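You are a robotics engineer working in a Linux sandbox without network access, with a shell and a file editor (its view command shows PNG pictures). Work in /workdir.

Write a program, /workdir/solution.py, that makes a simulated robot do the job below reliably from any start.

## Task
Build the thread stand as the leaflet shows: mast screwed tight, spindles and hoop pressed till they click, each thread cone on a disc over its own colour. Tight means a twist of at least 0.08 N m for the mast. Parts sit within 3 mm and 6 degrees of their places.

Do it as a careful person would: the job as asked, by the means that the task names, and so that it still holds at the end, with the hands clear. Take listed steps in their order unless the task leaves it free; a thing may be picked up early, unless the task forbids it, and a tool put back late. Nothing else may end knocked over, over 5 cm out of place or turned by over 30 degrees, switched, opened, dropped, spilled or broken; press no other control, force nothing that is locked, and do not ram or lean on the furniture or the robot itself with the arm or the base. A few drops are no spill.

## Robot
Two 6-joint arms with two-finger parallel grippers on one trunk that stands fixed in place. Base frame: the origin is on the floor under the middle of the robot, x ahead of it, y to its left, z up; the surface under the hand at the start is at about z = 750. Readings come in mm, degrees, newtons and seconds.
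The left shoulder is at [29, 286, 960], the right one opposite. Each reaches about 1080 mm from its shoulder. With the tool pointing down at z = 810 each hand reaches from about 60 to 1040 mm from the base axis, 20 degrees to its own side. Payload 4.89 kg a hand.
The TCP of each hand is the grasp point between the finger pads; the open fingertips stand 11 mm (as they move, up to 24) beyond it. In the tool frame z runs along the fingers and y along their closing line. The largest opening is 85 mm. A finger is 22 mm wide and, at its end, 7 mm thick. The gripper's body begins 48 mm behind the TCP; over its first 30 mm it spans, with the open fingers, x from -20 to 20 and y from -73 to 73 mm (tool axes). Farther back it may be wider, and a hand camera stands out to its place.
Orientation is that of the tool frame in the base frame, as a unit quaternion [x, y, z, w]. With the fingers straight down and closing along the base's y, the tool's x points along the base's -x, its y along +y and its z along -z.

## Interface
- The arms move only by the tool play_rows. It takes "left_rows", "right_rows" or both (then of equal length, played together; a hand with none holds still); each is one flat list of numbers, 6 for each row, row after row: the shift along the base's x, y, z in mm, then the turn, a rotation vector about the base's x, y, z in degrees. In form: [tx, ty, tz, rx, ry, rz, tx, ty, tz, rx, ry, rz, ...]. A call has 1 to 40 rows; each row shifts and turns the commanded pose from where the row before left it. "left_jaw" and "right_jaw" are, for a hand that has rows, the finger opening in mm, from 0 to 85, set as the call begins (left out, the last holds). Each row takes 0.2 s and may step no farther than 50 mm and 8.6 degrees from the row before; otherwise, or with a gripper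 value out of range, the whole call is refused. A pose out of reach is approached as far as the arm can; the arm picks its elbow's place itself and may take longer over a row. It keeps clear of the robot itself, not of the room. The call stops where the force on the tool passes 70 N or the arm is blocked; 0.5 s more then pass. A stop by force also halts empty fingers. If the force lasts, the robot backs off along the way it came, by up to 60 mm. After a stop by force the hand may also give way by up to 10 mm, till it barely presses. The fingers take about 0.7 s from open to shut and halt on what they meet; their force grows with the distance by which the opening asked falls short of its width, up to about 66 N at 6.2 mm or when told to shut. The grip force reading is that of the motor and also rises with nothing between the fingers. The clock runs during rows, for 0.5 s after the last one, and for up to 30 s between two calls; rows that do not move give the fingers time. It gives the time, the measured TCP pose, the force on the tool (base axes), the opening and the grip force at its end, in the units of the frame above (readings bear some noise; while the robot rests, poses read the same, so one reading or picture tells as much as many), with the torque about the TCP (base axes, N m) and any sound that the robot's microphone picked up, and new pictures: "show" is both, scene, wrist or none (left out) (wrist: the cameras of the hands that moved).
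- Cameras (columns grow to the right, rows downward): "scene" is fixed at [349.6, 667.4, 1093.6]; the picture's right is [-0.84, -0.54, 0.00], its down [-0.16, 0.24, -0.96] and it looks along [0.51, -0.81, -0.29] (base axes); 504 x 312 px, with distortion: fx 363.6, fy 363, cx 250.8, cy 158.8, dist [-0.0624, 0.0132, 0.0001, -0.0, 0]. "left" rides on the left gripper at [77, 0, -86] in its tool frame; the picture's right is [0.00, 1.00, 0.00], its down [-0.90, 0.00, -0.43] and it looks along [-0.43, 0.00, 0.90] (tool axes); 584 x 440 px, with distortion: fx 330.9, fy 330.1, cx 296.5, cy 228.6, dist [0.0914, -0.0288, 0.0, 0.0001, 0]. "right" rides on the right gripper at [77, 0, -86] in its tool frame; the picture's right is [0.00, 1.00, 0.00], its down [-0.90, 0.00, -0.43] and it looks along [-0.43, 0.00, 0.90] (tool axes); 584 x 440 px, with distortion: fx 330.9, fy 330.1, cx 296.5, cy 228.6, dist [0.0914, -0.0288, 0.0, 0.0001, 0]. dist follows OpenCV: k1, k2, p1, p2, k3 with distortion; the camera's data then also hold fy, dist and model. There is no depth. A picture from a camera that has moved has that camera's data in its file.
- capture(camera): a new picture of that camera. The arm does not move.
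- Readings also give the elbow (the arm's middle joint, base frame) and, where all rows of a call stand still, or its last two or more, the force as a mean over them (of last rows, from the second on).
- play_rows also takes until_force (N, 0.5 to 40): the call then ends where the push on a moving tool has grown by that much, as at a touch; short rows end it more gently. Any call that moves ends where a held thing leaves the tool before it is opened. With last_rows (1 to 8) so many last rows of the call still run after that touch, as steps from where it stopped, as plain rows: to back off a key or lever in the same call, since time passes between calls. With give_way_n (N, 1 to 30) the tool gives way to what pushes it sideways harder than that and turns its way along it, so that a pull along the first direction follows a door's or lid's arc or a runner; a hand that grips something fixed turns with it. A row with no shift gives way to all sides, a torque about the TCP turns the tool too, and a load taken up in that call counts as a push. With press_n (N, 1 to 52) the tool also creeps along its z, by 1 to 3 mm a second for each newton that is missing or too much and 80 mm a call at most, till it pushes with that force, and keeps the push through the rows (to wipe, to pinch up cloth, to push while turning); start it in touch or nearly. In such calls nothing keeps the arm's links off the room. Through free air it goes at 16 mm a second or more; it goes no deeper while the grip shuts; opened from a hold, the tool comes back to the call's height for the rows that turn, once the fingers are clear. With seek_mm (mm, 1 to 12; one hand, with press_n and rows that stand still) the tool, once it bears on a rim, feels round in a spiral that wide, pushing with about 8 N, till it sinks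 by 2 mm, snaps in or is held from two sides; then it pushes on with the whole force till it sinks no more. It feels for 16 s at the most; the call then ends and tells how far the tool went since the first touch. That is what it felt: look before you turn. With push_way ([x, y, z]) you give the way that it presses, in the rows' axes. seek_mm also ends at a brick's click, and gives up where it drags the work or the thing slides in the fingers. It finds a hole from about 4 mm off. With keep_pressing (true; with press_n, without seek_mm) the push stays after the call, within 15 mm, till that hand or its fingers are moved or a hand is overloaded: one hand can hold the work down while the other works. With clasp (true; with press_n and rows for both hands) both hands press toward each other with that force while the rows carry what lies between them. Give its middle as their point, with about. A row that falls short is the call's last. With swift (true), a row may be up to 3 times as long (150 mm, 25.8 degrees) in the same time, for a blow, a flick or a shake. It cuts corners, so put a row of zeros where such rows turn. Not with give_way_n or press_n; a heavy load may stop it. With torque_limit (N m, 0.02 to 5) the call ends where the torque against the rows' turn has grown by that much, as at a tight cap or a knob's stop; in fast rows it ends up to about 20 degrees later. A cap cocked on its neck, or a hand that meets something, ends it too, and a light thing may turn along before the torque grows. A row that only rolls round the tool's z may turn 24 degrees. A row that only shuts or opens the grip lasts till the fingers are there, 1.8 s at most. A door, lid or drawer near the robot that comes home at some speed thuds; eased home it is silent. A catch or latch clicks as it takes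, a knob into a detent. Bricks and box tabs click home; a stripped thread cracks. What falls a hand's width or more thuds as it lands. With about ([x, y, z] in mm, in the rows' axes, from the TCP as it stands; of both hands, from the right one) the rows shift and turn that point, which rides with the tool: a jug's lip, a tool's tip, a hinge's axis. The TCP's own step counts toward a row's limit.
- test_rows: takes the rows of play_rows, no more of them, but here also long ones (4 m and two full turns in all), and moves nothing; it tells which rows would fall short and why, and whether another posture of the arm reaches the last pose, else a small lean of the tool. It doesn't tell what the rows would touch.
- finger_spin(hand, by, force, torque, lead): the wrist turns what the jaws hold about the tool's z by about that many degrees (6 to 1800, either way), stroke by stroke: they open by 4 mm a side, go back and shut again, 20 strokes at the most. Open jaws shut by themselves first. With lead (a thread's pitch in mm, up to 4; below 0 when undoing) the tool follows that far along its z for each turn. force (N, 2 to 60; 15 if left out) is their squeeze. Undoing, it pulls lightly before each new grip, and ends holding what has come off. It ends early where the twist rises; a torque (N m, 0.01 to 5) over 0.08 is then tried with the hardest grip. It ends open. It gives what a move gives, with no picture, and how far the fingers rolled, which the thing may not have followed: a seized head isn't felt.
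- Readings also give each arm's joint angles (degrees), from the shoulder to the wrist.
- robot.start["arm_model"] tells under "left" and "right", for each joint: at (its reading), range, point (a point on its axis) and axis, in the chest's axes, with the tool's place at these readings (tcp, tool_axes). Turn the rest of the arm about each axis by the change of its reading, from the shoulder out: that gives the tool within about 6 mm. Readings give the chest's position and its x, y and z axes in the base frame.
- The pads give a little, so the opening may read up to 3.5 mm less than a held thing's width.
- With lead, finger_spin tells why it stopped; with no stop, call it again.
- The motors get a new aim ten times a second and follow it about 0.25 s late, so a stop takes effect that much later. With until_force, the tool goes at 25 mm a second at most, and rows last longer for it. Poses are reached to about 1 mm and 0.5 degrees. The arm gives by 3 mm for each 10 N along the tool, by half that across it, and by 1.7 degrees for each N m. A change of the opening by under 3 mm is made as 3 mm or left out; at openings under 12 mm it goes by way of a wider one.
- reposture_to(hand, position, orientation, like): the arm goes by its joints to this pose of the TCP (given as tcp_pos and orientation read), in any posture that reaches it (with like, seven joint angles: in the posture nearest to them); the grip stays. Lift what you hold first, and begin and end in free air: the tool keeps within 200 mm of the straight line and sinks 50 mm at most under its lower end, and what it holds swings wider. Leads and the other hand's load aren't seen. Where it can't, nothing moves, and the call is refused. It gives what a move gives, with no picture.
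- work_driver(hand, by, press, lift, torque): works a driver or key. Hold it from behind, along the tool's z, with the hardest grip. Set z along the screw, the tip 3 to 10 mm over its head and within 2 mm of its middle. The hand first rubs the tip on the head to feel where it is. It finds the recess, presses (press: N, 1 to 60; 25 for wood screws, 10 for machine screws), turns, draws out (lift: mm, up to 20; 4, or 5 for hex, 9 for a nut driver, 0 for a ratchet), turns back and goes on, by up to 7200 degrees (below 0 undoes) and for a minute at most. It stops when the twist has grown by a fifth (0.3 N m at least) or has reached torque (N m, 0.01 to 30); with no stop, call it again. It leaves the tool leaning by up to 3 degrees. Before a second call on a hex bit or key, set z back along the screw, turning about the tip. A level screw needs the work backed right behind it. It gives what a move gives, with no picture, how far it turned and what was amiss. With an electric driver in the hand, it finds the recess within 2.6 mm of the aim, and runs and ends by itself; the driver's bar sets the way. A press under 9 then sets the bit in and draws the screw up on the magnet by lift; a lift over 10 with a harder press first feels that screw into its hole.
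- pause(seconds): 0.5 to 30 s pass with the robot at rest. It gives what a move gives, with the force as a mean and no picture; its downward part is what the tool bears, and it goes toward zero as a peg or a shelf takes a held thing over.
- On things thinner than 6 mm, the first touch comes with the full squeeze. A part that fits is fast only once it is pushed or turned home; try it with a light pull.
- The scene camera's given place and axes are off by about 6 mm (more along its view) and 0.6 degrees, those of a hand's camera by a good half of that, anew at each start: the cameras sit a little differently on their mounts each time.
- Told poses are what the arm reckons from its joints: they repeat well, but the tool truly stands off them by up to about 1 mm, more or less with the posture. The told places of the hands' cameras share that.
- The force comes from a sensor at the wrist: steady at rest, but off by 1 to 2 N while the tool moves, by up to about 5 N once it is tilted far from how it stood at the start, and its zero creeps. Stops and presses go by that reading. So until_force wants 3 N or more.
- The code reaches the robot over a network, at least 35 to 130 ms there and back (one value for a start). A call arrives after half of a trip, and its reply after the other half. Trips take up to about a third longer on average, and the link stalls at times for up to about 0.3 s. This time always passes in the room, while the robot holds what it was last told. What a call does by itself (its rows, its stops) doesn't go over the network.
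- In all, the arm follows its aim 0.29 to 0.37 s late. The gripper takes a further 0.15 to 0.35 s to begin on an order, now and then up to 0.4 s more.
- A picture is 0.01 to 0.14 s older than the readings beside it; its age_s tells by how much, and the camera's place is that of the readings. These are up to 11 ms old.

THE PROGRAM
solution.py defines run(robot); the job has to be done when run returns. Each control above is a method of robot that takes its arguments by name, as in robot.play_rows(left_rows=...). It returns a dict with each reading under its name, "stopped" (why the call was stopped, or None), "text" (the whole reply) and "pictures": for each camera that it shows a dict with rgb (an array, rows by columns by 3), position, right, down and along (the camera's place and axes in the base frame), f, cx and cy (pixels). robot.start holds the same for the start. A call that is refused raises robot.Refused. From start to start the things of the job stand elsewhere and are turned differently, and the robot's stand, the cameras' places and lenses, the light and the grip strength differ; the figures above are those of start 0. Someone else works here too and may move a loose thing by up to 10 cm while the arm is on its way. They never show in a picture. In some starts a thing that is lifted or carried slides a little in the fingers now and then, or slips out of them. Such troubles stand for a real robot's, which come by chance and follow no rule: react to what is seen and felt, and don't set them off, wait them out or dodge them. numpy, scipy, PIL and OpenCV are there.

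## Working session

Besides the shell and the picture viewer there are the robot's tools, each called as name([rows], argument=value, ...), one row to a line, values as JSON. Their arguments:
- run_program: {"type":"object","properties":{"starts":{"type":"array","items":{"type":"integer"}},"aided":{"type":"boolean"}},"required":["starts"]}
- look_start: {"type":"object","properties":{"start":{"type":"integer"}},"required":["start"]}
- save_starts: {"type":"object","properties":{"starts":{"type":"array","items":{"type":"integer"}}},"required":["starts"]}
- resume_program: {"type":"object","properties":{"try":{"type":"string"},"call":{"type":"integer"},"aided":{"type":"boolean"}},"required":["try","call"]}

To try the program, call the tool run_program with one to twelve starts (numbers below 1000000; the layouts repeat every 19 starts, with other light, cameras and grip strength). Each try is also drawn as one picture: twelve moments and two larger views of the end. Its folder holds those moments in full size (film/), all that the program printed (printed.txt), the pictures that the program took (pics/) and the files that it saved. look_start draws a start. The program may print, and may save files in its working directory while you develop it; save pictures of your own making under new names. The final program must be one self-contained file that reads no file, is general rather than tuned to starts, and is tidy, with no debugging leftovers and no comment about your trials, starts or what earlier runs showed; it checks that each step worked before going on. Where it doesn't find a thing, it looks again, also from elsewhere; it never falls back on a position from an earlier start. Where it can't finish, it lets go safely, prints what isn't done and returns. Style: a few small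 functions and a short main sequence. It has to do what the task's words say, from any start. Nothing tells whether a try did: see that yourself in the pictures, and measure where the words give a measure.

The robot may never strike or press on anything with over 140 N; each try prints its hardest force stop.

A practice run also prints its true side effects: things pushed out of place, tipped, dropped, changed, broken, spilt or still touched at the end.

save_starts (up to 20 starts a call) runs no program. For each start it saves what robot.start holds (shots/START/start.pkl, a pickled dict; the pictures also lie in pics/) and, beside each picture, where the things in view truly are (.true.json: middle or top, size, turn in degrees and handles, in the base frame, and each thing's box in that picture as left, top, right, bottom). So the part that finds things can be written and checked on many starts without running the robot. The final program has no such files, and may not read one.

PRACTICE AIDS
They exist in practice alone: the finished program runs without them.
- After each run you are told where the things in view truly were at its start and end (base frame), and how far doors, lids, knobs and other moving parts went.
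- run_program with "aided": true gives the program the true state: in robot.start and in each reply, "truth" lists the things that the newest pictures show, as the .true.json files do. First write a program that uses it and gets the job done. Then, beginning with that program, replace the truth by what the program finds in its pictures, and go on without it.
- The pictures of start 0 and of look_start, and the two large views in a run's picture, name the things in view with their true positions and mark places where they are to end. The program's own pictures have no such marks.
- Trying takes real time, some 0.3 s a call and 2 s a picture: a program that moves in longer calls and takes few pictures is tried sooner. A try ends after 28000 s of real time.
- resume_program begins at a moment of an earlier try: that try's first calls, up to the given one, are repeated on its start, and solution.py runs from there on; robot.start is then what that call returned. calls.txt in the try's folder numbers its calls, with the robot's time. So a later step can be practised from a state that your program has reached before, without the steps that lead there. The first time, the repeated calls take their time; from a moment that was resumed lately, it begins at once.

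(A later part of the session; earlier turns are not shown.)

```bash
cd /workdir; cat src/d_find.py
```

```text
# ---------------------------------------------------------------- finding

def scores(shape, feet, axes, views, pick=slice(None), sharpness='coarse'):
    """The likeness of the picked edges of a shape at each of many poses."""
    return np.concatenate([likeness(lambda eye: shape.outline(feet[k:k + 4000], axes[k:k + 4000], eye, pick), views, sharpness)
                           for k in range(0, len(feet), 4000)] + [[]])


def end_scores(shape, feet, axes, views, sharpness):
    """The likeness with the weight on foot and top."""
    picks = zip((*shape.ends, slice(None)), (.25, .25, .5))
    return sum(weight * scores(shape, feet, axes, views, pick, sharpness) for pick, weight in picks)


def rod_sides(shape, middles, axes, span, eye):
    """Points along a span of each of many rods, their axes there, and the ways from there to a side as seen from eye."""
    axes = np.float32(axes)[:, None]
    points = np.float32(middles)[:, None] + np.arange(-span / 2, span / 2 + 1, 8, np.float32)[:, None] * axes
    return points, axes, unit(np.cross(axes, points - np.float32(eye))) * np.float32(shape.width / 2)


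def ridge_scores(shape, middles, axes, span, views):
    """How much rods differ from what lies on their two sides, and how alike that is: unlike a tray's edge."""
    total = weight = 0
    for view in views:
        points, _, sides = rod_sides(shape, middles, axes, span, view.eye)
        uv = view.project(points)
        side = view.project(points + sides) - uv
        clear, free = side + 2 * unit(side), view.sample(view.free, uv)
        left, right, *body = (view.sample(view.image, uv + step) for step in (-clear, clear, -.6 * side, 0, .6 * side))
        contrast = sum(np.linalg.norm(colour - (left + right) / 2, axis=-1) for colour in body) / 3
        step = .7 * np.linalg.norm(left - right, axis=-1)
        total += (free * (contrast - step) / (contrast + step + 10)).sum(-1)
        weight += (.3 + .7 * free).sum(-1)
    return total / weight


def side_scores(shape, middles, axes, span, views):
    """How well both sides of rods show as edges."""
    def side(way, eye):
        points, tangents, sides = rod_sides(shape, middles, axes, span, eye)
        return points + way * sides, tangents, 1

    return np.minimum(*(likeness(lambda eye: side(way, eye), views, 'coarse') for way in (-1, 1)))


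def rod_scores(*rods):
    return ridge_scores(*rods) + side_scores(*rods) / 2


def is_real(part, views, leniency):
    """Whether the pictures bear a fitted part out. Holders and straight edges mimic a rod, so its shaft has to stand out too."""
    shape, match = part.shape, likeness(part.outline, views)
    if shape not in RODS:
        return match + leniency > shape.match
    ridge = ridge_scores(shape, [part.middle], [part.axis], .7 * shape.height, views)[0]
    if lean(part.axis) > 45:
        return match + leniency > shape.match + .09 and match + ridge / 2 + 2 * leniency > 1.9 * shape.match
    shaft = scores(shape, [part.foot], [part.axis], views, shape.shaft, 'fine')[0]
    return match > shape.match and shaft > .33 and (lean(part.axis) < 2 or ridge > .15)


def best_apart(shape, feet, axes, score, count, gap):
    """The parts at the poses that score best, no two feet within a gap of each other."""
    found = []
    while np.isfinite(score).any() and len(found) < count:
        best = np.argmax(score)
        found.append(Part(shape, feet[best], swing(axes[best])))
        score = np.where(np.linalg.norm(feet - feet[best], axis=1) > gap, score, -np.inf)
    return found


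def best_poses(shape, feet, axes, views, count):
    """The parts that match best among these poses."""
    keep = np.argsort(-scores(shape, feet, axes, views, slice(None, None, 5)))[:4000]
    return best_apart(shape, feet[keep], axes[keep], scores(shape, feet[keep], axes[keep], views), count, 15)


def orient(part, views):
    """The part turned about its axis so that its marks match."""
    if len(part.shape.marks[0]) == 0:
        return part
    angles = np.arange(-part.shape.period / 2, part.shape.period / 2, 2)
    return max(map(part.turned, angles), key=lambda p: likeness(lambda eye: p.marks(), views, 'coarse'))


def resting_poses(shape, spots, floors, axes, signs=()):
    """Poses in which the shape rests on a floor; with signs, as (view, map), only where most of them show one."""
    heights, radii = shape.profile.T
    rises = np.max((shape.height / 2 - heights) * axes[:, 2:] + radii * np.hypot(*axes[:, :2].T)[:, None], 1).round(1)
    feet, turned = [], []
    for floor, rise in itertools.product(floors, np.unique(rises)):
        middles = np.c_[spots, np.full(len(spots), floor + rise)]
        if signs:
            middles = middles[sum(view.sample(view.free * (2 * sign - 1), view.project(middles)) for view, sign in signs) > .5]
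        for axis in axes[rises == rise]:
            feet.append(np.float32(middles - axis * shape.height / 2))
            turned.append(np.tile(np.float32(axis), (len(middles), 1)))
    return np.vstack(feet), np.vstack(turned)


def spots_round(centre, radius, step=3):
    spots = grid(*[np.arange(-radius, radius + 1, step)] * 2)
    return centre[:2] + spots[np.hypot(*spots.T) <= radius]


def find_base(view, like):
    """What looks most like the base in a picture, turned nearest to like."""
    poses = resting_poses(BASE, spots_round(np.array([750, 0]), 340, 4), [TABLE], UP[None])
    bases = [orient(Part(BASE, plate.foot, like), [view]) for plate in best_poses(BASE, *poses, [view], 4)]
    bases = [refine(base, [view], freedom(5, 5, 3, 0, 0, 3), (6, 3, 2)) for base in bases]
    return max(bases, key=lambda base: likeness(base.outline, [view]))


def calibrate(base, mount, views, doubt):
    """The base and the camera's true place on its mount, fitted together to views from all round."""
    def outline(change, view):
        view.remount(mount + change[6:])
        return base.moved(change[:6]).outline(view.eye)

    base = Part(BASE, [*base.foot[:2], TABLE], base.rotation)
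    change = fit_edges(outline, views, doubt * freedom(10, 10, 0, 0, 0, 5, 8, 8, 12, 1, 1, 1), (9, 6, 3, 2, 1.5))
    for view in views:
        view.remount(mount + change[6:])
    return base.moved(change[:6]), mount + change[6:]


def patch_colours(base, views):
    spots = np.stack([circle(69 * way + PLATE * UP, 21, 12)[0] for way in unit(SOCKETS)])
    return colour_at(base.points(spots.reshape(-1, 3)).reshape(spots.shape), views)


def cone_colour(cone, views, colours):
    """The number of the patch that has the colour of this cone's thread."""
    thread = cone.points(np.vstack([circle(z * UP, 10, 6)[0] for z in (25, 35, 45)]))
    return int(np.argmin(np.linalg.norm(tint(colours) - tint(colour_at(thread, views)), axis=1)))


def overlap(a, b):
    """Whether two fitted parts claim the same room."""
    spines = [p.points(np.outer(np.linspace(.1, .9, 12) * p.shape.height, UP)) for p in (a, b)]
    gap = np.linalg.norm(spines[0][:, None] - spines[1], axis=2).min()
    return gap < max(.38 * (a.shape.width + b.shape.width), 7 if lean(a.axis) + lean(b.axis) > 20 else 14)


def settle(part, views):
    """The part fitted to the views: upright on a floor, unless it matches clearly better when tipped."""
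    shape = part.shape
    if shape in (DISC, HOOP) and part.foot[2] < TRAY + 5:
        poses = resting_poses(shape, spots_round(part.middle, 6, 1.5), shape.floors, directions((0, 5, 10, 16, 22), 6))
        part = best_poses(shape, *poses, views, 1)[0]
    tipped = refine(orient(part, views), views, freedom(3, 3, 1.5, 8, 8, 3 * (shape is HOOP)))
    uprights = [Part(shape, [*tipped.middle[:2], floor], swing(tipped.axis).inv() * tipped.rotation) for floor in shape.floors]
    uprights = [refine(upright, views, freedom(2, 2, 0, 0, 0, 0), (2, 1.5)) for upright in uprights]
    upright = max(uprights, key=lambda upright: likeness(upright.outline, views))
    is_tipped = max(np.radians(lean(tipped.axis)) * max(2 * shape.radius, shape.height), abs(upright.foot - tipped.foot)[2]) > 6
    return tipped if is_tipped and likeness(tipped.outline, views) > likeness(upright.outline, views) + .04 else upright


def varied(middles, axes, *ranges):
    """The poses of lying rods, each shifted along, aside and up and turned by a yaw and a pitch in all these ways."""
    along, aside, up, yaw, pitch = grid(*ranges).T[..., None, None]
    across = unit(np.cross(UP, axes))
    turned = unit(axes + np.tan(np.radians(yaw)) * across + np.tan(np.radians(pitch)) * np.cross(axes, across))
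    return (middles + along * turned + aside * across + up * UP).reshape(-1, 3), turned.reshape(-1, 3)


def best_lines(score, shape, middles, axes, span, views, count):
    """The poses at which a span of rod scores best and is not sunk in the table."""
    able = np.flatnonzero(middles[:, 2] - np.abs(axes[:, 2]) * span / 2 > TABLE + shape.width / 2 - 2)
    able = able[np.argsort(-score(shape, middles[able], axes[able], span, views))[:count]]
    return middles[able], axes[able]


def fit_ends(shape, middle, axis, views):
    """The best rod along a line, either way round, and no lower than the table."""
    along, way = grid(np.arange(-40, 41), [1, -1]).T[..., None]
    feet, axes = middle + (along - way * shape.height / 2) * axis, way * axis
    score = end_scores(shape, feet, axes, views, 'fine') + .2 * scores(shape, feet, axes, views, shape.tip, 'fine')
    rod = refine(best_apart(shape, feet, axes, score, 1, 0)[0], views, freedom(2, 2, 2, 3, 3, 3), (2.5, 1.5))
    return rod.raised(max(TABLE - rod.cloud()[:, 2].min(), 0))


def settle_rod(rod, views):
    """A rod that lies about level, fitted to the views from several pitches: first its sides, then its ends."""
    shape, steps, fits = rod.shape, np.arange(-4, 5), []
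    for pitch, score in itertools.product(range(-24, 25, 8), (rod_scores, side_scores)):
        line = rod.middle[None], rod.axis[None]
        for ranges in (([-24, -12, 0, 12, 24], 2 * steps, 4 * steps, 3 * steps, [pitch]), ([-8, 0, 8], .6 * steps, steps, steps, steps)):
            line = best_lines(score, shape, *varied(*line, *ranges), .7 * shape.height, views, 1)
        for middle, axis in zip(*line):
            fit = fit_ends(shape, middle, axis, views)
            fits.append(fit_ends(shape, fit.middle, fit.axis, views))
    return max(fits, key=lambda fit: likeness(fit.outline, views) + .1 * scores(shape, [fit.foot], [fit.axis], views, shape.tip, 'fine')[0])


def lying_rods(shape, views, centre):
    """Rough matches for a rod that lies or leans on something round a place: short level pieces, drawn out to length."""
    spots = grid(np.arange(-220, 221, 15), np.arange(-220, 221, 3), TABLE + shape.width / 2 + np.arange(0, 37, 6))
    spots, span, poses = spots[np.hypot(*spots[:, :2].T) < 220], .7 * shape.height, []
    for heading in np.arange(0., 180, 9):
        pieces = spin(heading).apply(spots) + centre * [1, 1, 0], np.tile(level(heading), (len(spots), 1))
        pieces = best_lines(ridge_scores, shape, *pieces, 16, views, 100)
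        poses.append(best_lines(ridge_scores, shape, *varied(*pieces, [-12, 0, 12], [0], [0], [-3, 0, 3], np.arange(-25, 26, 5)), span, views, 400))
    middles, axes = map(np.vstack, zip(*poses))
    score = rod_scores(shape, middles, axes, span, views)
    return best_apart(shape, middles - axes * shape.height / 2, axes, np.where(score > .45, score, -np.inf), 5, shape.height / 2)


def resting_parts(shape, views, centre, count, floors, axes, signs=()):
    """The best matches for a part that rests on a floor round a place."""
    poses = resting_poses(shape, spots_round(centre, 230), floors, axes, signs)
    return [settle(part, views) for part in best_poses(shape, *poses, views, 2 * count + 4)]


def fit_load(load, views):
    """The load as views in the tool's axes show it, slid and swivelled between the pads, and how much better that matches."""
    def best_of(ways, sharpness):
        slide, swivel, aside = ways.T
        pad, turns = min(10, load.middle[2]) * UP, turn(np.outer(swivel, [0, 1, 0]))
        feet = pad + turns.apply(load.foot - pad - np.outer(slide, load.axis)) + np.outer(aside, [0, 1, 0])
        score = end_scores(shape, feet, turns.apply(load.axis), views, sharpness) - .003 * np.abs(ways) @ [1, 1 + 30 / shape.height, 1]
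        k = np.argmax(score)
        return score[k], ways[k], Part(shape, feet[k], turns[k] * load.rotation, load.colour)

    shape = load.shape
    reach = fingertip(shape.width) - load.points(shape.height * UP)[2]
    near = grid(np.arange(-2.5, 2.6, .5), np.arange(-1.25, 1.3, .25), np.arange(-1.5, 1.6, .5))
    rough = best_of(grid(np.arange(-6, reach - 3), np.arange(-36, 37), [-1, 0, 1]), 'coarse')[1]
    score, _, fitted = best_of(rough + near, 'fine')
    return fitted, score - best_of(near, 'fine')[0]
```

```bash
cd /workdir; cat src/e_arm.py
```

```text
# ---------------------------------------------------------------- moving

def between(start, end, step):
    """Poses in steps from start (left out) to end; the hand turns by way of heading 0, as its wrist must."""
    headings = [heading_of(pose[1]) for pose in (start, end)]
    leans = [(pose[1] * pointing(h).inv()).as_rotvec(degrees=True) for pose, h in zip((start, end), headings)]
    angle = abs(headings[1] - headings[0]) + np.linalg.norm(leans[1] - leans[0])
    count = int(max(np.linalg.norm(end[0] - start[0]) / step, angle / 8)) + 1
    places, tipped, turned = (np.linspace(a, b, count + 1)[1:] for a, b in ((start[0], end[0]), leans, headings))
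    return places, turn(tipped) * pointing(turned)


def raised(pose, height):
    return pose[0] + height * UP, pose[1]


def backed(pose, distance):
    return pose[0] - distance * pose[1].apply(UP), pose[1]


class Arm:
    """One arm with its hand and camera. load is the part that it holds, in the tool frame, and origin where it took that."""

    def __init__(self, robot, side):
        self.robot, self.side, self.reply = robot, side, robot.start
        self.sign = 1 if side == 'left' else -1
        self.shoulder = np.add(robot.start['chest position'], robot.start['arm_model'][side]['point'][0])
        self.mount, self.colours, self.load, self.origin, self.clicked = np.zeros(6), None, None, None, False

    def read(self, name):
        return np.array(self.reply[f'{self.side}_{name}'])

    @property
    def pose(self):
        return self.read('tcp_pos'), Rot.from_quat(self.read('orientation'))

    @property
    def opening(self):
        return float(np.clip(self.read('grip_width'), 0, 85))

    @property
    def held(self):
        return self.load.carried(self.pose)

    def cloud(self):
        return self.pose[0] + self.pose[1].apply(lattice(hand_boxes(self.opening), 4))

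    def call(self, control, **arguments):
        try:
            return getattr(self.robot, control)(**arguments)
        except self.robot.Refused as refusal:
            raise Trouble(f'{control} was refused: {refusal}') from refusal

    def look(self):
        picture = self.call('capture', camera=self.side)['pictures'][self.side]
        return View(picture, self.pose, self.opening, self.mount)

    def play(self, rows, jaw=None, **options):
        """Plays rows and tells why they were stopped, if they were."""
        options[f'{self.side}_rows'] = np.ravel(rows).tolist()
        if jaw is not None:
            options[f'{self.side}_jaw'] = float(np.clip(jaw, 0, 85))
        self.reply = self.call('play_rows', **options)
        self.clicked |= 'heard: snap' in self.reply['text']
        if self.load and (self.opening < self.load.shape.width - 5 or 'left the tool' in self.reply['text']):
            name, self.load = self.load.shape.name, None
            raise Trouble(f'the {name} slipped out of the fingers')
        return self.reply['stopped']

    def jaw(self, opening):
        self.play(np.zeros((6, 6)), opening)

    def follow(self, poses, step=35, jaw=None, **options):
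        """Goes straight from pose to pose, with a halt at each; tells why it was stopped, if it was."""
        rows, last = [], self.pose
        for pose in poses:
            for place, tool in zip(*between(last, pose, step)):
                rows.append(np.r_[place - last[0], (tool * last[1].inv()).as_rotvec(degrees=True)])
                last = place, tool
            rows += [np.zeros(6)] * 2
        for k in range(0, len(rows), 40):
            stopped = self.play(rows[k:k + 40], jaw, **options)
            if stopped:
                return stopped

    def move(self, *poses, **options):
        stopped = self.follow(poses, **options)
        if stopped or np.linalg.norm(self.pose[0] - poses[-1][0]) > 25:
            raise Trouble(f'the {self.side} hand did not get to its place: {stopped}')

    def feel(self, pose, step=4.5, force=5):
        """Goes slowly to a pose; True if it touched something on the way."""
        return bool(self.follow([pose], step, until_force=force))

    def wrist(self, places, tools):
        """The middles of the three wrist joints for these poses."""
        fingers = tools.apply(UP)
        last = places - 242 * fingers
        x, y = np.moveaxis(last - self.shoulder, -1, 0)[:2]
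        across = level(np.degrees(np.arctan2(y, x) + self.sign * np.arcsin(127 / np.hypot(x, y))) + 90)
        middle = last - 100 * unit(np.cross(fingers, across))
        return np.stack([middle + self.sign * 127 * across, middle, last], -2)

    def reaches(self, places, tools):
        stretch = np.linalg.norm(self.wrist(places, tools)[..., 0, :] - self.shoulder, axis=-1)
        return (stretch < 803) & (np.abs(heading_of(tools)) < 146) & (lean(-tools.apply(UP)) < 62)

    def within_reach(self, pose):
        """The pose, drawn toward the shoulder as far as need be."""
        way = unit((self.shoulder - pose[0]) * [1, 1, 0])
        return next((p for k in range(0, 400, 5) for p in [(pose[0] + k * way, pose[1])] if self.reaches(*p)), pose)

    def room(self, places, tools, opening, cloud, load=None):
        """For each pose the least distance of hand, wrist and load from the cloud's points and from the table."""
        cloud = cloud[np.linalg.norm(cloud - places[:, None], axis=2).min(0) < 400]
        cloud = np.vstack([cloud, np.zeros(3)])
        local = np.float32((cloud - places[:, None]) @ tools.as_matrix())
        boxes, wrist = np.float32(hand_boxes(opening)), self.wrist(places, tools)
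        gaps = [np.linalg.norm(local - np.clip(local, *box), axis=2) for box in boxes]
        gaps += [np.linalg.norm(cloud - wrist[:, k, None], axis=2) - 70 for k in range(3)]
        gaps += [places[:, 2:] + tools.as_matrix()[:, 2] @ lattice(boxes[4:]).T - TRAY,
                 wrist[..., 2] - 70 - TRAY]
        if load:
            x, y, z = np.moveaxis((local - load.foot) @ load.rotation.as_matrix(), -1, 0)
            gaps.append(np.max([np.hypot(x, y) - load.shape.radius, -z, z - load.shape.height], 0))
        return np.hstack(gaps).min(1)

    def travel(self, goal, cloud, jaw=None):
        """Goes up, across and down to a pose, on the shortest of some ways that has room; by feel where it is tight."""
        def room(*way):
            legs = [between(a, b, 12) for a, b in zip(way, way[1:])]
            path = np.vstack([leg[0] for leg in legs]), Rot.concatenate([leg[1] for leg in legs])
            openings = {self.opening, self.opening if jaw is None else jaw}
            return min(self.room(*path, opening, cloud, self.load).min() for opening in openings) - 100 * (not self.reaches(*path).all())

        def over(pose, height):
            rise = height - pose[0][2]
            straight, slanted = map(self.within_reach, (raised(pose, rise), backed(pose, -rise / pose[1].apply(UP)[2])))
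            return slanted if room(pose, straight) < 1 < room(pose, slanted) else straight

        start, best = self.pose, (-np.inf, None)
        aside = np.cross(unit((goal[0] - start[0]) * [1, 1, 0]), UP)
        for rise, bend in sorted(grid([0, 30, 60, 100, 150], [0, 60, -60, 120, -120]), key=lambda w: w[0] + abs(w[1]) - w[1] * aside[0] / 3):
            way = [over(pose, max(start[0][2], goal[0][2]) + rise) for pose in (start, goal)]
            if bend:
                places, tools = between(*way, 5)
                way.insert(1, (places[len(places) * 2 // 3] + bend * aside, tools[len(places) * 2 // 3]))
            best = max(best, (room(*way), way), key=lambda option: option[0])
            if best[0] > 12:
                break
        if best[0] < 2:
            raise Trouble(f'there is no free way for the {self.side} hand')
        up, *across = best[1]
        way = [up] * bool(np.linalg.norm(up[0] - start[0]) > 1) + across + [goal] * bool(np.linalg.norm(across[-1][0] - goal[0]) > .1)
        self.move(*way, jaw=jaw, **({'until_force': 10} if room(start, *way) < 1 else {}))
        if np.linalg.norm(self.read('ft_force')) > 18:
            self.move(raised(self.pose, 40))
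            raise Trouble(f'the {self.side} hand met something')

    def relax(self, unloaded):
        """Gives way till the hand feels no more force than it did in free air."""
        for _ in range(4):
            force = self.read('ft_force') - unloaded
            if np.linalg.norm(force) < 6:
                return
            self.play([np.r_[force * [.15, .15, .35], 0, 0, 0], np.zeros(6), np.zeros(6)])

    def press(self, force, radius=0.):
        """Presses down with a force and eases off again. With a radius it circles, round a point farther in, as the arm yields outward."""
        unloaded, inward = self.read('ft_force'), force / 14 * unit((self.shoulder - self.pose[0]) * [1, 1, 0])
        self.play([[0, 0, -force / 24, 0, 0, 0]] * 4)
        path = [np.outer(np.arange(-10, 7).clip(0) / 6, inward), circle(inward, radius, 14)[0], np.zeros((2, 3))]
        shifts = np.diff(np.vstack(path), axis=0) if radius else np.zeros((16, 3))
        self.play(np.pad(shifts, ((0, 0), (0, 3))), press_n=force, push_way=[0, 0, -1])
        self.relax(unloaded)

    def grip(self, held):
        """Shuts the fingers on a part, which they centre."""
        shape = held.shape
        self.jaw(0 if shape.width < 20 else shape.width - 10)
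        if not -4 < self.opening - shape.width < 3:
            raise Trouble(f'the fingers did not get hold of the {shape.name}')
        self.load, self.origin = held.moved(np.r_[0, -held.middle[1], 0, 0, 0, 0]), self.pose

    def let_go(self, back=70):
        """Opens the fingers and draws them away."""
        opening, self.load = (self.load.shape.width if self.load else self.opening) + PLAY, None
        self.jaw(opening)
        self.follow([self.within_reach(backed(self.pose, back))], step=20)
```

```bash
cd /workdir; sed -n 1,330p src/f_job.py
```

```text
# ---------------------------------------------------------------- knowing where things are

CAMERA, SIGHT = np.array([77, 0, -86]), unit(np.array([-.43, 0, .9]))
WIDE = (-45, 35, 370), (0, 18, 390), (45, 35, 370)
CLOSE = (-100, 28, 250), (-45, 38, 250), (0, 45, 270), (0, 8, 250), (45, 38, 250), (100, 28, 250)
COUNTS = {MAST: 1, SPINDLE: 6, DISC: 6, CONE: 6, HOOP: 1}


class Work:
    """The arms, the base, the parts mounted on it (in its axes) and the loose parts.

    layout holds x and y of points on the job's things as first seen. blocked are tool poses at which a
    grasp failed, missed are parts that it went for in vain, and rounds counts the fruitless searches.
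    """

    def __init__(self, robot):
        self.arms = [Arm(robot, 'right'), Arm(robot, 'left')]
        self.busy, self.base, self.layout, self.rounds = self.arms[0], None, None, 0
        self.mounted, self.loose, self.blocked, self.missed = [], [], [], []

    def parts(self):
        return [part.carried(self.base.pose) for part in self.mounted] + self.loose

    def is_known(self, part):
        """Whether a match is a known part, a socket, or what twice turned out not to be there."""
        phantoms = [missed for missed in self.missed if sum(overlap(missed, other) for other in self.missed) > 1]
        sockets = [Part(CONE, self.base.points(socket)) for socket in SOCKETS if part.shape is SPINDLE and lean(part.axis) < 45]
        return any(overlap(part, other) for other in self.parts() + phantoms + sockets)

    def could_be(self, part):
        """Beyond the job's things, where the leaflet shows its likeness, a part can only stand or lie flat."""
        if self.layout is None or lean(part.axis) < 3:
            return True
        is_among = (part.middle[:2] > self.layout.min(0) - 25).all() and (part.middle[:2] < self.layout.max(0) + 25).all()
        return is_among or (abs(lean(part.axis) - 92) < 12 and part.cloud()[:, 2].min() < TABLE + 6)

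    def admit(self, parts, views, colours):
        """Takes those matches for loose parts that the pictures bear out, the best first; less strictly after fruitless searches."""
        for part in sorted(parts, key=lambda part: -likeness(part.outline, views)):
            if self.missing(part.shape) and not self.is_known(part) and self.could_be(part) and is_real(part, views, .035 * self.rounds):
                part.colour = cone_colour(part, views, colours) if part.shape is CONE else None
                if part.colour is None or part.colour not in [other.colour for other in self.parts()]:
                    self.loose.append(part)

    def missing(self, shape):
        return COUNTS[shape] - sum(part.shape is shape for part in self.mounted + self.loose)

    def has_clicked(self):
        return any(arm.clicked for arm in self.arms)

    def other(self, arm):
        return self.arms[arm is self.arms[0]]

    def nearest_arm(self, place):
        return min(self.arms, key=lambda arm: np.linalg.norm(arm.shoulder - place))

    def cloud(self, without=None):
        """Points on the things that a hand has to keep clear of."""
        if self.base is None:
            return np.zeros((1, 3))
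        sockets = [self.base.points(circle(socket + 27 * UP, 10, 16)[0]) for socket in SOCKETS]
        return np.vstack(sockets + [part.cloud() for part in [self.base] + self.parts() if part is not without])

    def is_at_base(self, part):
        return np.linalg.norm(part.middle - self.base.middle) < 130

    def floor(self, part, spot):
        """How low the fingers may go at a spot beside a part."""
        is_over_base = np.hypot(*(spot - self.base.foot)[:2]) < BASE.radius
        return max(part.cloud()[:, 2].min(), TABLE + PLATE * is_over_base)

    def park(self, arm):
        place = np.array([420, arm.shoulder[1], 1170])
        if np.linalg.norm(arm.pose[0] - place) > 10:
            arm.travel((place, pointing(0)), self.cloud())

    def go(self, arm, pose, jaw=None):
        """Takes a hand to a pose. The other gets out of its way, unless it holds something out."""
        other = self.other(arm)
        if not other.load:
            self.park(other)
        self.busy = arm
        arm.travel(pose, np.vstack([self.cloud(), other.cloud()]), jaw)

    def view(self, arm, target, heading, pitch, distance):
        """A picture of a place from a heading, pitch degrees off the vertical, from that distance or where there is room."""
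        tools = pointing(np.full(10, heading), pitch - 25.5)
        places = target - tools.apply(CAMERA + np.outer(distance + 20 * np.arange(10), SIGHT))
        places = np.array([arm.within_reach(pose)[0] for pose in zip(places, tools)])
        nearest = np.argmax(np.minimum(arm.room(places, tools, 85, self.cloud(), arm.load), 30))
        return self.look_from(arm, (places[nearest], tools[nearest]))

    def look_from(self, arm, pose):
        self.go(arm, arm.within_reach(pose), None if arm.load else 85)
        return arm.look()

    def views(self, arm, target, ways):
        """Pictures of a place from these ways, which differ from one round of searching to the next."""
        aside = (0, 20, -20)[self.rounds % 3]
        return [self.view(arm, target, heading + aside, pitch, distance) for heading, pitch, distance in ways]

    def masked(self, views):
        """The views without the known parts that stand tall."""
        tall = [part for part in self.parts() if part.shape.height > 50 and lean(part.axis) < 45]
        return [view.without(tall) for view in views]


def check_base(work, arm, view, base):
    """Fits the base anew in a picture, near where it is thought to be; False if it is not there."""
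    view = view.without([part.carried(base.pose) for part in work.mounted] + ([arm.held] if arm.load else []))
    base = refine(Part(BASE, [*base.foot[:2], TABLE], base.rotation), [view], freedom(3, 3, 0, 0, 0, 1), (6, 4, 2.5, 1.5))
    if is_seen(base, [view], BASE.match):
        work.base = base
    return work.base is base


def seek_base(work, arm):
    """Looks for the base from one place after another; it keeps the turn that its colours give it."""
    last = work.base or Part(BASE, [780, 0, TABLE])
    for shift, heading in (((0, 0), 0), ((0, 120), 30), ((0, -120), -30), ((130, 0), 0), ((-130, 0), 0)):
        view = work.view(arm, last.foot + [*shift, 0], heading, 28, 440)
        if check_base(work, arm, view, find_base(view, last.rotation)):
            if arm.colours is not None:
                work.base = max((work.base.turned(angle) for angle in range(0, 360, 60)),
                                key=lambda base: (tint(patch_colours(base, [view])) * tint(arm.colours)).sum())
            return
    raise Trouble('the base is nowhere to be seen')


def measure_base(work, arm, is_near):
    """Calibrates the arm's camera on the base: from all round or, when it is near, by rolling the hand above it."""
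    seek_base(work, arm)
    if is_near:
        poses = [(work.base.foot + height * UP, pointing(way * heading)) for height, way in ((260, 1), (150, -1)) for heading in (-120, 0, 120)]
        views = [work.look_from(arm, pose) for pose in poses]
    else:
        views = [work.view(arm, work.base.foot + 10 * level(heading), heading, pitch, distance)
                 for heading, pitch, distance in ((-90, 25.5, 350), (-20, 45, 400), (20, 10, 330), (90, 25.5, 350))]
    base, mount = calibrate(work.base, arm.mount, views, .1 if is_near else 1)
    if not all(is_seen(base, [view], BASE.match) for view in views):
        raise Trouble('the base cannot be measured')
    work.base, arm.mount, arm.colours = base, mount, patch_colours(base, views)


def find_parts(work, arm, shape, views, centre):
    """Finds missing parts of a shape round a place: first those that stand, then those that lean."""
    work.admit(resting_parts(shape, views, centre, work.missing(shape), shape.floors, UP[None]), views, arm.colours)
    floors = shape.floors if shape in RODS else (TABLE, TRAY, TABLE + PLATE)
    for colour in set(range(6)) - {part.colour for part in work.parts()} if shape is CONE else [None]:
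        if work.missing(shape):
            signs = [(view, view.signs(None if colour is None else arm.colours[colour])) for view in views]
            count = work.missing(shape) if colour is None else 1
            work.admit(resting_parts(shape, views, centre, count, floors, shape.leanings, signs), views, arm.colours)


def find_lying(work, arm, shape, views, centre):
    """Takes a close look from all sides at whatever may be a missing rod that lies round a place."""
    for rod in lying_rods(shape, views, centre):
        if work.missing(shape) and not work.is_known(rod):
            close = work.masked(work.views(arm, rod.middle, CLOSE))
            work.admit([settle_rod(rod, close)], close, arm.colours)


def search(work, shapes, place):
    """Looks at a place, and then at others ever farther off, till all loose parts of these shapes are known."""
    others = work.base.foot + grid([-100, 120], [-440, -220, 0, 220, 440], [0])
    for centre in [place, *sorted(others, key=lambda other: np.linalg.norm(other - place))]:
        if not any(map(work.missing, shapes)):
            return
        arm = work.nearest_arm(centre)
        views = work.views(arm, centre + [30, 0, 40], WIDE)
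        for shape in filter(work.missing, shapes):
            find_parts(work, arm, shape, work.masked(views) if shape in RODS else views, centre)
        for shape in filter(work.missing, filter(RODS.__contains__, shapes)):
            find_lying(work, arm, shape, work.masked(views), centre)
    work.missed, work.rounds = [], work.rounds + 1


def survey(work):
    """Finds the parts on both sides of the base."""
    search(work, [DISC, CONE], work.base.foot + [-60, 235, 0])
    search(work, [MAST, SPINDLE, HOOP], work.base.foot + [-60, -225, 0])
    work.layout = work.cloud()[:, :2]


# ---------------------------------------------------------------- choosing grasps

def tool_for(part, held, angle=0):
    """The tool pose that brings a held part to where part is, turned about its axis by an angle."""
    tool = part.rotation * spin(angle) * held.rotation.inv()
    return part.foot - tool.apply(held.foot), tool


def overhang(work, places, tools, opening):
    """How far the low parts of the hand stand out beyond the job's things, where there may be others."""
    x, y, z = np.moveaxis(places[..., None] + tools.as_matrix() @ lattice(hand_boxes(opening)).T, 1, 0)
    low, high = work.layout.min(0), work.layout.max(0)
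    beyond = np.max([x - high[0] - 25, y - high[1] + 10, low[1] - y + 10, 0 * x], 0)
    return np.minimum(beyond, np.maximum(TABLE + 140 - z, 0) * 2).max(1)


def awkwardness(work, arm, poses, opening, cloud, rise):
    """For each pose a cost that is infinite if it, or the way up from it, is out of reach or has no room."""
    places, tools = poses
    cost = np.abs(heading_of(tools)) / 60 + lean(-tools.apply(UP)) / 8 + overhang(work, places, tools, opening) / 2
    for place, tool in work.blocked:
        apart = np.min([(tools * (tool * spin(flip)).inv()).magnitude() for flip in (0, 180)], 0)
        cost += 40 * np.exp(-(apart / .6) ** 2) * (np.linalg.norm(places - place, axis=1) < 50)
    able = arm.reaches(places, tools) & arm.reaches(places + rise * UP, tools)
    if able.any():
        room = arm.room(places[able], tools[able], opening, cloud)
        cost[able] += np.where(room > 1, 2 * np.maximum(12 - room, 0), np.inf)
    return np.where(able, cost, np.inf)


def best_grasp(work, arm, part, grip, tilt, cloud, play=PLAY):
    """The cost of the best grasp at a height on a part, with the fingers so tilted to its axis, and the part in that grasp."""
    shape = part.shape
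    tools = swing(part.axis) * pointing(bearing(part.axis) + np.arange(0, 360, 15), tilt)
    fingers, spot = tools.apply(UP), part.foot + grip * part.axis
    places = spot - (fingertip(shape.width) - min(12, grip - 1)) * fingers
    tips = lattice([box for opening in (shape.width, shape.width + play) for box in hand_boxes(opening)[:2]])
    sunk = work.floor(part, spot) + .5 - places[:, 2] - (tools.as_matrix()[:, 2] @ tips.T).min(1)
    shallow = np.maximum(sunk, 0) / np.maximum(-fingers[:, 2], .1)
    places -= shallow[:, None] * fingers
    cost = np.where(shallow < min(12, grip - 1) - 1, shallow, np.inf)
    cost += awkwardness(work, arm, (places, tools), shape.width + play, cloud, 50)
    best = np.argmin(cost)
    return cost[best], part.carried(inverse((places[best], tools[best])))


def best_placing(work, arm, held, goal, cloud, opening=None):
    """The cost of the best way to bring a held part to a goal, and the tool's pose for it."""
    places, tools = tool_for(goal, held, np.arange(0., 360, held.shape.period))
    opening = held.shape.width + PLAY if opening is None else opening
    cost = awkwardness(work, arm, (places, tools), opening, cloud, held.shape.entry + 25)
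    best = np.argmin(cost)
    return cost[best], (places[best], tools[best])


def resting(work, seat):
    return seat.raised(seat.shape.rest).carried(work.base.pose)


def held_out(work, arm, held):
    """Where an arm holds a part out for the other to take it by its top, so that both hands lean alike."""
    axis = turn([arm.sign * (180 - lean(held.axis)) / 2, 0, 0]).apply(UP)
    return Part(held.shape, [work.base.foot[0] - 60, 0, 1020] - axis * held.shape.height / 2, swing(axis))


def plan(work, part, seat):
    """The arm and the grasp that suit best to take a part, and whether it is then handed over; or None."""
    shape, cloud, best = part.shape, work.cloud(without=part), (np.inf, None)
    grasps = [(tilt / 2, shape.grip, tilt) for tilt in (0, 8, 16, 25, 35, 45)]
    grasps += [(10 + 3 * k + abs(tilt - 90) / 5, waist, tilt) for k, waist in enumerate(shape.waists) for tilt in (90, 75, 105, 118)
               if lean(part.axis) > 25]
    for (cost, grip, tilt), way, arm in itertools.product(sorted(grasps), (1, -1), work.arms):
        by_side = tilt > 45
        cost += 10 * (arm is not work.nearest_arm(part.foot))
        if cost < best[0]:
            grasping, held = best_grasp(work, arm, part, grip, way * tilt, cloud)
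            cost += grasping
        if cost < best[0]:
            cost += best_placing(work, arm, held, held_out(work, arm, held) if by_side else resting(work, seat), cloud)[0]
            best = min(best, (cost, (arm, held, by_side)), key=lambda option: option[0])
    return best[1]


# ---------------------------------------------------------------- taking and placing

def recheck(part, view, radius):
    """The part as a close picture shows it, within a radius of where it was."""
    feet = part.foot + np.pad(spots_round(np.zeros(2), radius, 1), ((0, 0), (0, 1)))
    score = scores(part.shape, feet, np.tile(part.axis, (len(feet), 1)), [view]) - .01 * np.linalg.norm(feet - part.foot, axis=1)
    seen = refine(Part(part.shape, feet[np.argmax(score)], part.rotation, part.colour), [view], freedom(2, 2, 0, 0, 0, 0), (2.5, 1.5))
    if not is_seen(seen, [view]):
        raise Trouble(f'the {part.shape.name} is not where it was')
    return seen


def take(work, arm, part, held):
    """Grips a loose part as planned and lifts it."""
    work.go(arm, backed(tool_for(part, held), 70), part.shape.width + PLAY)
    work.loose.remove(part)
    work.missed.append(Part(part.shape, *part.pose))
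    part = recheck(part, arm.look(), 9)
    pose = tool_for(part, held)
    work.blocked.append(pose)
    arm.follow([backed(pose, 62), pose], 4.5, until_force=5)
    if np.linalg.norm(arm.pose[0] - pose[0]) > (9 if lean(part.axis) > 70 else 3):
        work.missed.pop()
        raise Trouble(f'the hand met something on its way to the {part.shape.name}')
    arm.grip(recheck(part, arm.look(), 3).carried(inverse(arm.pose)))
    out = part.axis if lean(part.axis) < 30 else UP
    if arm.feel((arm.origin[0] + 14 * out, arm.origin[1]), force=12):
        arm.load = None
        raise Trouble(f'the {part.shape.name} is stuck')
    work.missed.clear()
    work.blocked.pop()
    arm.move(raised(arm.pose, 30), arm.within_reach(raised(arm.pose, part.shape.lift - 14)), step=20)


def has_slid(arm, view):
    return fit_load(arm.load, [view.riding()])[1] > .12


def measure_load(work, arm):
    """Finds out how the load sits in the fingers, from pictures against several backgrounds."""
    views = []
    for height in (0, 30, 60):
        work.go(arm, arm.within_reach(raised(arm.origin, arm.load.shape.lift + height)))
        views.append(arm.look().riding())
    arm.load = fit_load(arm.load, views)[0]


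def hand_over(work, giver):
    """Passes a part that is held by its side to the other hand, which takes it by its top."""
    taker, shape = work.other(giver), giver.load.shape
    work.go(giver, best_placing(work, giver, giver.load, held_out(work, giver, giver.load), work.cloud())[1])
    for play in (2.5 * PLAY, 1.7 * PLAY, PLAY):
        cost, held = best_grasp(work, taker, giver.held, shape.grip, 0, np.vstack([work.cloud(), giver.cloud()]), play)
        if cost < np.inf:
            break
    work.go(taker, backed(tool_for(giver.held, held), 110), shape.width + play)
    if cost == np.inf or taker.feel(tool_for(giver.held, held)):
        raise Trouble(f'the {shape.name} cannot be handed over')
    taker.grip(held)
    giver.let_go(110)
    measure_load(work, taker)
    taker.origin = taker.within_reach((np.r_[giver.origin[0][:2], TABLE + 140 + shape.grip], pointing(0)))
```

```bash
cd /workdir; sed -n 331,660p src/f_job.py
```

```text
    return taker


def jams(part, shift, cloud):
    """Whether a part that slides by a shift runs into something that stands as high as it does."""
    heights = part.cloud()[:, 2] + 4
    posts = cloud[(cloud[:, 2] > heights.min()) & (cloud[:, 2] < heights.max())] * [1, 1, 0] + part.middle * UP
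    x, y, z = ((posts - part.foot - np.outer(np.linspace(.1, 1, 30), shift)[:, None]) @ part.rotation.as_matrix()).T
    return (np.hypot(x, y) < np.interp(z, *part.shape.profile.T, left=0, right=0) - 2).any()


def holds(part):
    """Where shut fingers can get behind a part and open ones pinch it: as spot, opening and the way to slide it."""
    is_lying = lean(part.axis) > 45 and part.shape is not DISC
    for way in level(bearing(part.axis) + np.arange(0, 360, 90 if is_lying else 30)):
        reach = ((part.cloud() - part.middle) @ way).max()
        for aside in (-8, 0, 8) if is_lying else [0]:
            yield part.middle - (reach + 13) * way + aside * np.cross(UP, way), 0, way
        shares = np.arange(-.25, .8, .2) if abs(way @ part.axis) > .5 else [0]
        for share, width in itertools.product(shares, {part.shape.width, 2 * part.shape.radius}):
            yield part.middle + share * reach * way, width + PLAY / 2, way


def slides(work, arm, part):
    """The ways to slide a part along what it rests on, but not toward the table's edge: as cost, shift, arm, tool pose and opening."""
    heading, tilt, roll = grid(bearing(part.axis) + np.arange(0, 360, 7.5), np.arange(-48, 49, 8), [0, 1]).T
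    every = spin(heading) * turn(tilt[:, None] * np.c_[roll, 1 - roll, 0 * roll]) * pointing(0)
    across = every[np.abs(every.apply([0, 1, 0]) @ np.c_[part.axis, UP]).max(1) < .15]
    cloud, others = work.cloud(), work.cloud(without=part)
    for spot, opening, way in holds(part):
        tools = across if opening else every
        places = spot - fingertip(opening) * tools.apply(UP)
        places[:, 2] = work.floor(part, spot) + 2 - (tools.as_matrix()[:, 2] @ lattice(hand_boxes(opening)).T).min(1)
        cost = awkwardness(work, arm, (places, tools), opening, cloud, 50)
        keep = np.argsort(cost)[:40]
        cost, places, tools = cost[keep], places[keep], tools[keep]
        for shift in np.outer(np.arange(10, 81, 10), way):
            cost = np.maximum(cost, awkwardness(work, arm, (places + shift, tools), opening, others, 50))
            best = np.argmin(cost)
            if cost[best] == np.inf or shift[0] < min(work.base.foot[0] - 85 - part.middle[0], 0):
                break
            if np.linalg.norm(shift) > (15 if opening else 25):
                yield cost[best] + 60 * jams(part, shift, others), shift, arm, (places[best], tools[best]), opening


def slide_out(work, part, seat):
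    """Slides a part that no proper grasp can get at to where one can, or else as far off the base as it will go."""
    @functools.lru_cache(None)
    def helps(*shift):
        return plan(work, part.moved(np.r_[.8 * np.array(shift), 0, 0, 0]), seat)

    options = sorted((option for arm in work.arms for option in slides(work, arm, part)), key=lambda o: o[0] + np.linalg.norm(o[1]) / 5)
    work.loose.remove(part)
    if options:
        farthest = min(options, key=lambda option: option[0] - 3 * np.linalg.norm(part.middle + option[1] - work.base.middle))
        _, shift, arm, pose, opening = next((option for option in options if helps(*option[1])), farthest)
        work.blocked.append(pose)
        work.go(arm, backed(pose, 110), opening)
        arm.follow([backed(pose, 5), raised(pose, -8)], 4.5, until_force=4)
        if np.linalg.norm(arm.pose[0] - pose[0]) < 10:
            arm.move(raised(arm.pose, 1.5))
            arm.jaw(opening and part.shape.width - 10)
            arm.feel((arm.pose[0] + shift, pose[1]), force=12)
            arm.jaw(opening)
        arm.move(backed(arm.pose, 60))
        raise Trouble(f'the {part.shape.name} had to be slid out')


def fetch(work, seat):
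    """Takes up a part for a seat, first one that lies on the base, then one that stands near; gives the arm that holds it."""
    for arm in work.arms:
        arm.clicked = False
    parts = [part for part in work.loose if part.shape is seat.shape and part.colour == seat.colour]
    for part in sorted(parts, key=lambda part: (not work.is_at_base(part), np.linalg.norm(part.foot - work.base.foot) + 20 * lean(part.axis))):
        choice = plan(work, part, seat)
        if choice:
            arm, held, by_side = choice
            take(work, arm, part, held)
            if by_side:
                return hand_over(work, arm)
            if has_slid(arm, arm.look()):
                measure_load(work, arm)
            return arm
        if part.shape is DISC or lean(part.axis) > 60:
            slide_out(work, part, seat)
    raise Trouble(f'there is no {seat.shape.name} to be had')


def hover(work, arm, seat, is_measured):
    """Brings the load just over its seat, checks load and base, and gives the tool pose at which it will rest."""
    shape = seat.shape
    cost, pose = best_placing(work, arm, arm.load, resting(work, seat), work.cloud())
    if cost == np.inf:
        raise Trouble(f'there is no room to put the {shape.name} on')
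    work.go(arm, raised(pose, shape.entry - shape.rest + 20))
    view, expected = arm.look(), resting(work, seat)
    if not is_measured and has_slid(arm, view):
        raise Trouble(f'the {shape.name} has slid in the fingers')
    if not check_base(work, arm, view, work.base):
        seek_base(work, arm)
        raise Trouble('the base has moved')
    return tool_for(resting(work, seat), expected.carried(inverse(pose)))


def thread_bites(arm):
    """Gives the mast a part of a turn and tries it with a light pull."""
    about = (arm.held.foot - arm.pose[0]).tolist()
    arm.play([[0, 0, -1, 0, 0, 0]] + [[0, 0, -.03, 0, 0, -8]] * 15 + [[0] * 6] * 2, about=about)
    return arm.feel(raised(arm.pose, 7), step=1.5, force=9)


def is_caught(arm):
    """Whether the load's foot is held from both sides, as in a hole."""
    side, forces = arm.pose[1].apply([0, 1, 0]), []
    for shift in (3 * side + 2.5 * UP, -6 * side, 3 * side - 2.5 * UP):
        arm.play([np.r_[shift, 0, 0, 0], *np.zeros((2, 6))])
        forces.append(arm.read('ft_force') @ side)
    return forces[1] - forces[0] > 4.5


def lower(arm, rest):
    """Lowers the load from just over its seat till it rests there; True if it is on."""
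    shape, unloaded = arm.load.shape, arm.read('ft_force')
    above = shape.entry - shape.rest
    arm.move(raised(rest, above + 7), raised(rest, above + 6))
    for _ in range(3):
        touched = arm.feel(raised(rest, -6), step=3 if above < 20 else 4.5)
        height = arm.pose[0][2] - rest[0][2]
        arm.relax(unloaded)
        if not 12 < height < above - 10:
            break
        rest = np.r_[arm.pose[0][:2], rest[0][2]], rest[1]
    if shape is MAST:
        return touched and height < 6 and thread_bites(arm)
    if shape in (SPINDLE, HOOP) and touched:
        arm.press(.45 * float(arm.read('finger_force')), 1.8 * (shape is SPINDLE and height > 3))
        return arm.clicked or (is_caught(arm) if shape is SPINDLE else arm.pose[0][2] - rest[0][2] < 5)
    return height < 12 and (touched or shape is DISC)


def put_on(work, arm, seat):
    """Sets the load on its seat and lets go. Where that fails it measures the load and tries a little to each side too.

    What slips out right over its seat counts as mounted until that is checked.
    """
    for attempt, (radius, count) in enumerate([(0, 0), (1.5, 4), (1.5, 4), (3, 8), (2, 6)]):
        try:
            if attempt:
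                measure_load(work, arm)
            rest = hover(work, arm, seat, attempt > 0)
            unloaded = arm.read('ft_force')
            is_down = any(lower(arm, (rest[0] + shift, rest[1])) for shift in [0, *(radius * level(360 * k / count) for k in range(count))])
            if is_down or arm.feel(raised(rest, seat.shape.entry - seat.shape.rest + 20), force=12):
                arm.relax(unloaded)
                work.mounted.append(seat)
                return arm.let_go()
        except Trouble as trouble:
            if not arm.load:
                if seat not in work.mounted and np.hypot(*(arm.pose[0] - resting(work, seat).foot)[:2]) < 20:
                    work.mounted.append(seat)
                raise
            print(f'Trouble: {trouble}.')
    raise Trouble(f'the {seat.shape.name} does not go on')


def press_home(work, arm, seat):
    """Presses on a part's top with shut fingers, unless it has clicked, till it does; False if it is not there."""
    if work.has_clicked():
        return True
    pusher = Part(DISC, (fingertip(0) + seat.shape.height) * UP, pointing(0).inv())
    pose = best_placing(work, arm, pusher, resting(work, seat).raised(4), work.cloud(), 0)[1]
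    work.go(arm, raised(pose, 20), 0)
    for force in (30, 41, 52, 52):
        if not arm.feel(raised(pose, -seat.shape.rest - 8), step=3):
            return False
        arm.press(force, 1.5)
        arm.move(raised(pose, 30 if arm.clicked else 3))
        if arm.clicked:
            return True
    raise Trouble(f'the {seat.shape.name} does not click')


def screw_tight(work, arm, seat):
    """Takes the mast from straight above and turns it till it is tight; False if it is not there."""
    pose = resting(work, seat).foot + 160 * UP, pointing(0)
    work.go(arm, raised(pose, 70), MAST.width + PLAY)
    if arm.feel(pose):
        raise Trouble('the hand met something on its way to the mast')
    arm.jaw(MAST.width - 8)
    if arm.opening < MAST.width - 5:
        return False
    for _ in range(6):
        arm.reply = arm.call('finger_spin', hand=arm.side, by=1800, force=20, torque=.13, lead=1.25)
        if 'torque' in (arm.reply['stopped'] or ''):
            arm.let_go()
            return True
    raise Trouble('the mast does not get tight')


def is_on(work, arm, seat):
    """Whether a picture from here, or else pictures from all round, show the part on its seat."""
    def shows(views):
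        return is_seen(refine(seat.carried(work.base.pose), views, freedom(1, 1, 1, 1, 1, 0)), views, .3 if seat.shape is DISC else .42)

    return shows([arm.look()]) or shows(work.views(arm, work.base.foot + 40 * UP, WIDE))


def mount(work, seat):
    """Brings a part to its seat, unless it is there already, and makes sure of it."""
    if seat not in work.mounted:
        put_on(work, fetch(work, seat), seat)
    make_sure = {MAST: screw_tight, SPINDLE: press_home, HOOP: press_home}.get(seat.shape, is_on)
    if not make_sure(work, work.busy, seat):
        work.mounted.remove(seat)
        raise Trouble(f'the {seat.shape.name} is not on its seat')
    work.rounds = 0


def draw_base_near(work):
    """Slides the base toward the robot, by its boss or its mast, till both hands can work on it from straight above."""
    height, width = (188, MAST.width) if work.mounted else (41, BASE.width)
    for _ in range(3):
        base, arm = work.base, work.nearest_arm(work.base.foot)
        way = max(base.foot[0] - x - np.sqrt(800 ** 2 - (base.foot[1] - y) ** 2) for x, y, _ in (arm.shoulder for arm in work.arms))
        if way < 12:
            return
        heading = -60 * arm.sign
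        poses = [(base.foot + (height + tilt / 5) * UP - tilt / 4 * level(heading), pointing(heading, tilt)) for tilt in range(0, 25, 4)]
        pose = next((pose for pose in poses if arm.reaches(*raised(pose, 20))), poses[-1])
        work.go(arm, backed(pose, 70), width + PLAY)
        if check_base(work, arm, arm.look(), base) and not arm.feel(pose):
            arm.jaw(width - 8)
            arm.move((pose[0] - [way, 0, 0], pose[1]), step=12)
            work.base = base.moved(np.r_[-way, 0, 0, 0, 0, 0])
        arm.let_go()
        seek_base(work, arm)


# ---------------------------------------------------------------- the job

def seats(work):
    """The seats in the base's axes, in the leaflet's order. The hoop's spokes point at red and every second patch.

    Of each kind the far ones come first, so that nothing is carried over its like; cones that lie come last.
    """
    red = int(np.argmax(tint(work.arms[0].colours) @ [1, -1, -1]))
    is_lying = {part.colour: lean(part.axis) > 45 for part in work.loose}
    from_left = np.argsort(-work.base.points(SOCKETS)[:, 1]).tolist()
    spindles = [Part(SPINDLE, SOCKETS[k] + 16 * UP) for k in from_left]
    discs = [Part(DISC, SOCKETS[k] + 31 * UP) for k in from_left[::-1]]
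    cones = [Part(CONE, SOCKETS[k] + 41 * UP, colour=k) for k in sorted(from_left[::-1], key=lambda k: is_lying.get(k, True))]
    return [Part(MAST, 28 * UP), *spindles, *discs, *cones, Part(HOOP, 198 * UP, spin(60. * red))]


def free_hands(work):
    """Lowers what a hand holds, where it was taken, till it touches; then draws the hands back."""
    for arm in sorted(work.arms, key=lambda arm: bool(arm.load)):
        if arm.load:
            work.go(arm, arm.within_reach(raised(arm.origin, arm.load.shape.lift)))
            arm.follow([raised(arm.origin, 40), raised(arm.origin, -160)], 4.5, until_force=5)
        if arm.load or arm is work.busy:
            arm.let_go()


def take_stock(work, seat):
    """After a mishap: finds the base and, if the seat is still empty, the loose parts of its shape anew."""
    place = work.busy.pose[0] * [1, 1, 0] + TABLE * UP
    seek_base(work, work.nearest_arm(work.base.foot))
    if seat not in work.mounted:
        work.loose = [part for part in work.loose if part.shape is not seat.shape or np.linalg.norm(part.foot - place) > 150]
        search(work, [seat.shape], place)
        draw_base_near(work)


def withdraw(work):
    free_hands(work)
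    for arm in work.arms:
        work.park(arm)


def insist(work, step, *args):
    """Does a step; where it goes wrong, clears up and does it again. False if it never works."""
    for attempt in range(12):
        try:
            if attempt:
                free_hands(work)
            if attempt and step is mount:
                take_stock(work, *args)
            step(work, *args)
            return True
        except Trouble as trouble:
            print(f'Trouble: {trouble}.')
            if work.rounds > 3:
                break
    return False


def prepare(work):
    """Calibrates the cameras, finds everything and brings the base within easy reach."""
    right, left = work.arms
    steps = [(measure_base, right, False), (measure_base, left, False), (survey,), (draw_base_near,),
             (measure_base, left, True), (measure_base, right, True)]
    return all(insist(work, *step) for step in steps)


def run(robot):
    work = Work(robot)
    if prepare(work):
        left = list(itertools.dropwhile(lambda seat: insist(work, mount, seat), seats(work)))
        print(f'Not mounted: {", ".join(seat.shape.name for seat in left)}.' if left else 'The stand is built.')
    else:
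        print('Nothing is mounted: the base could not be made ready.')
    insist(work, withdraw)
```

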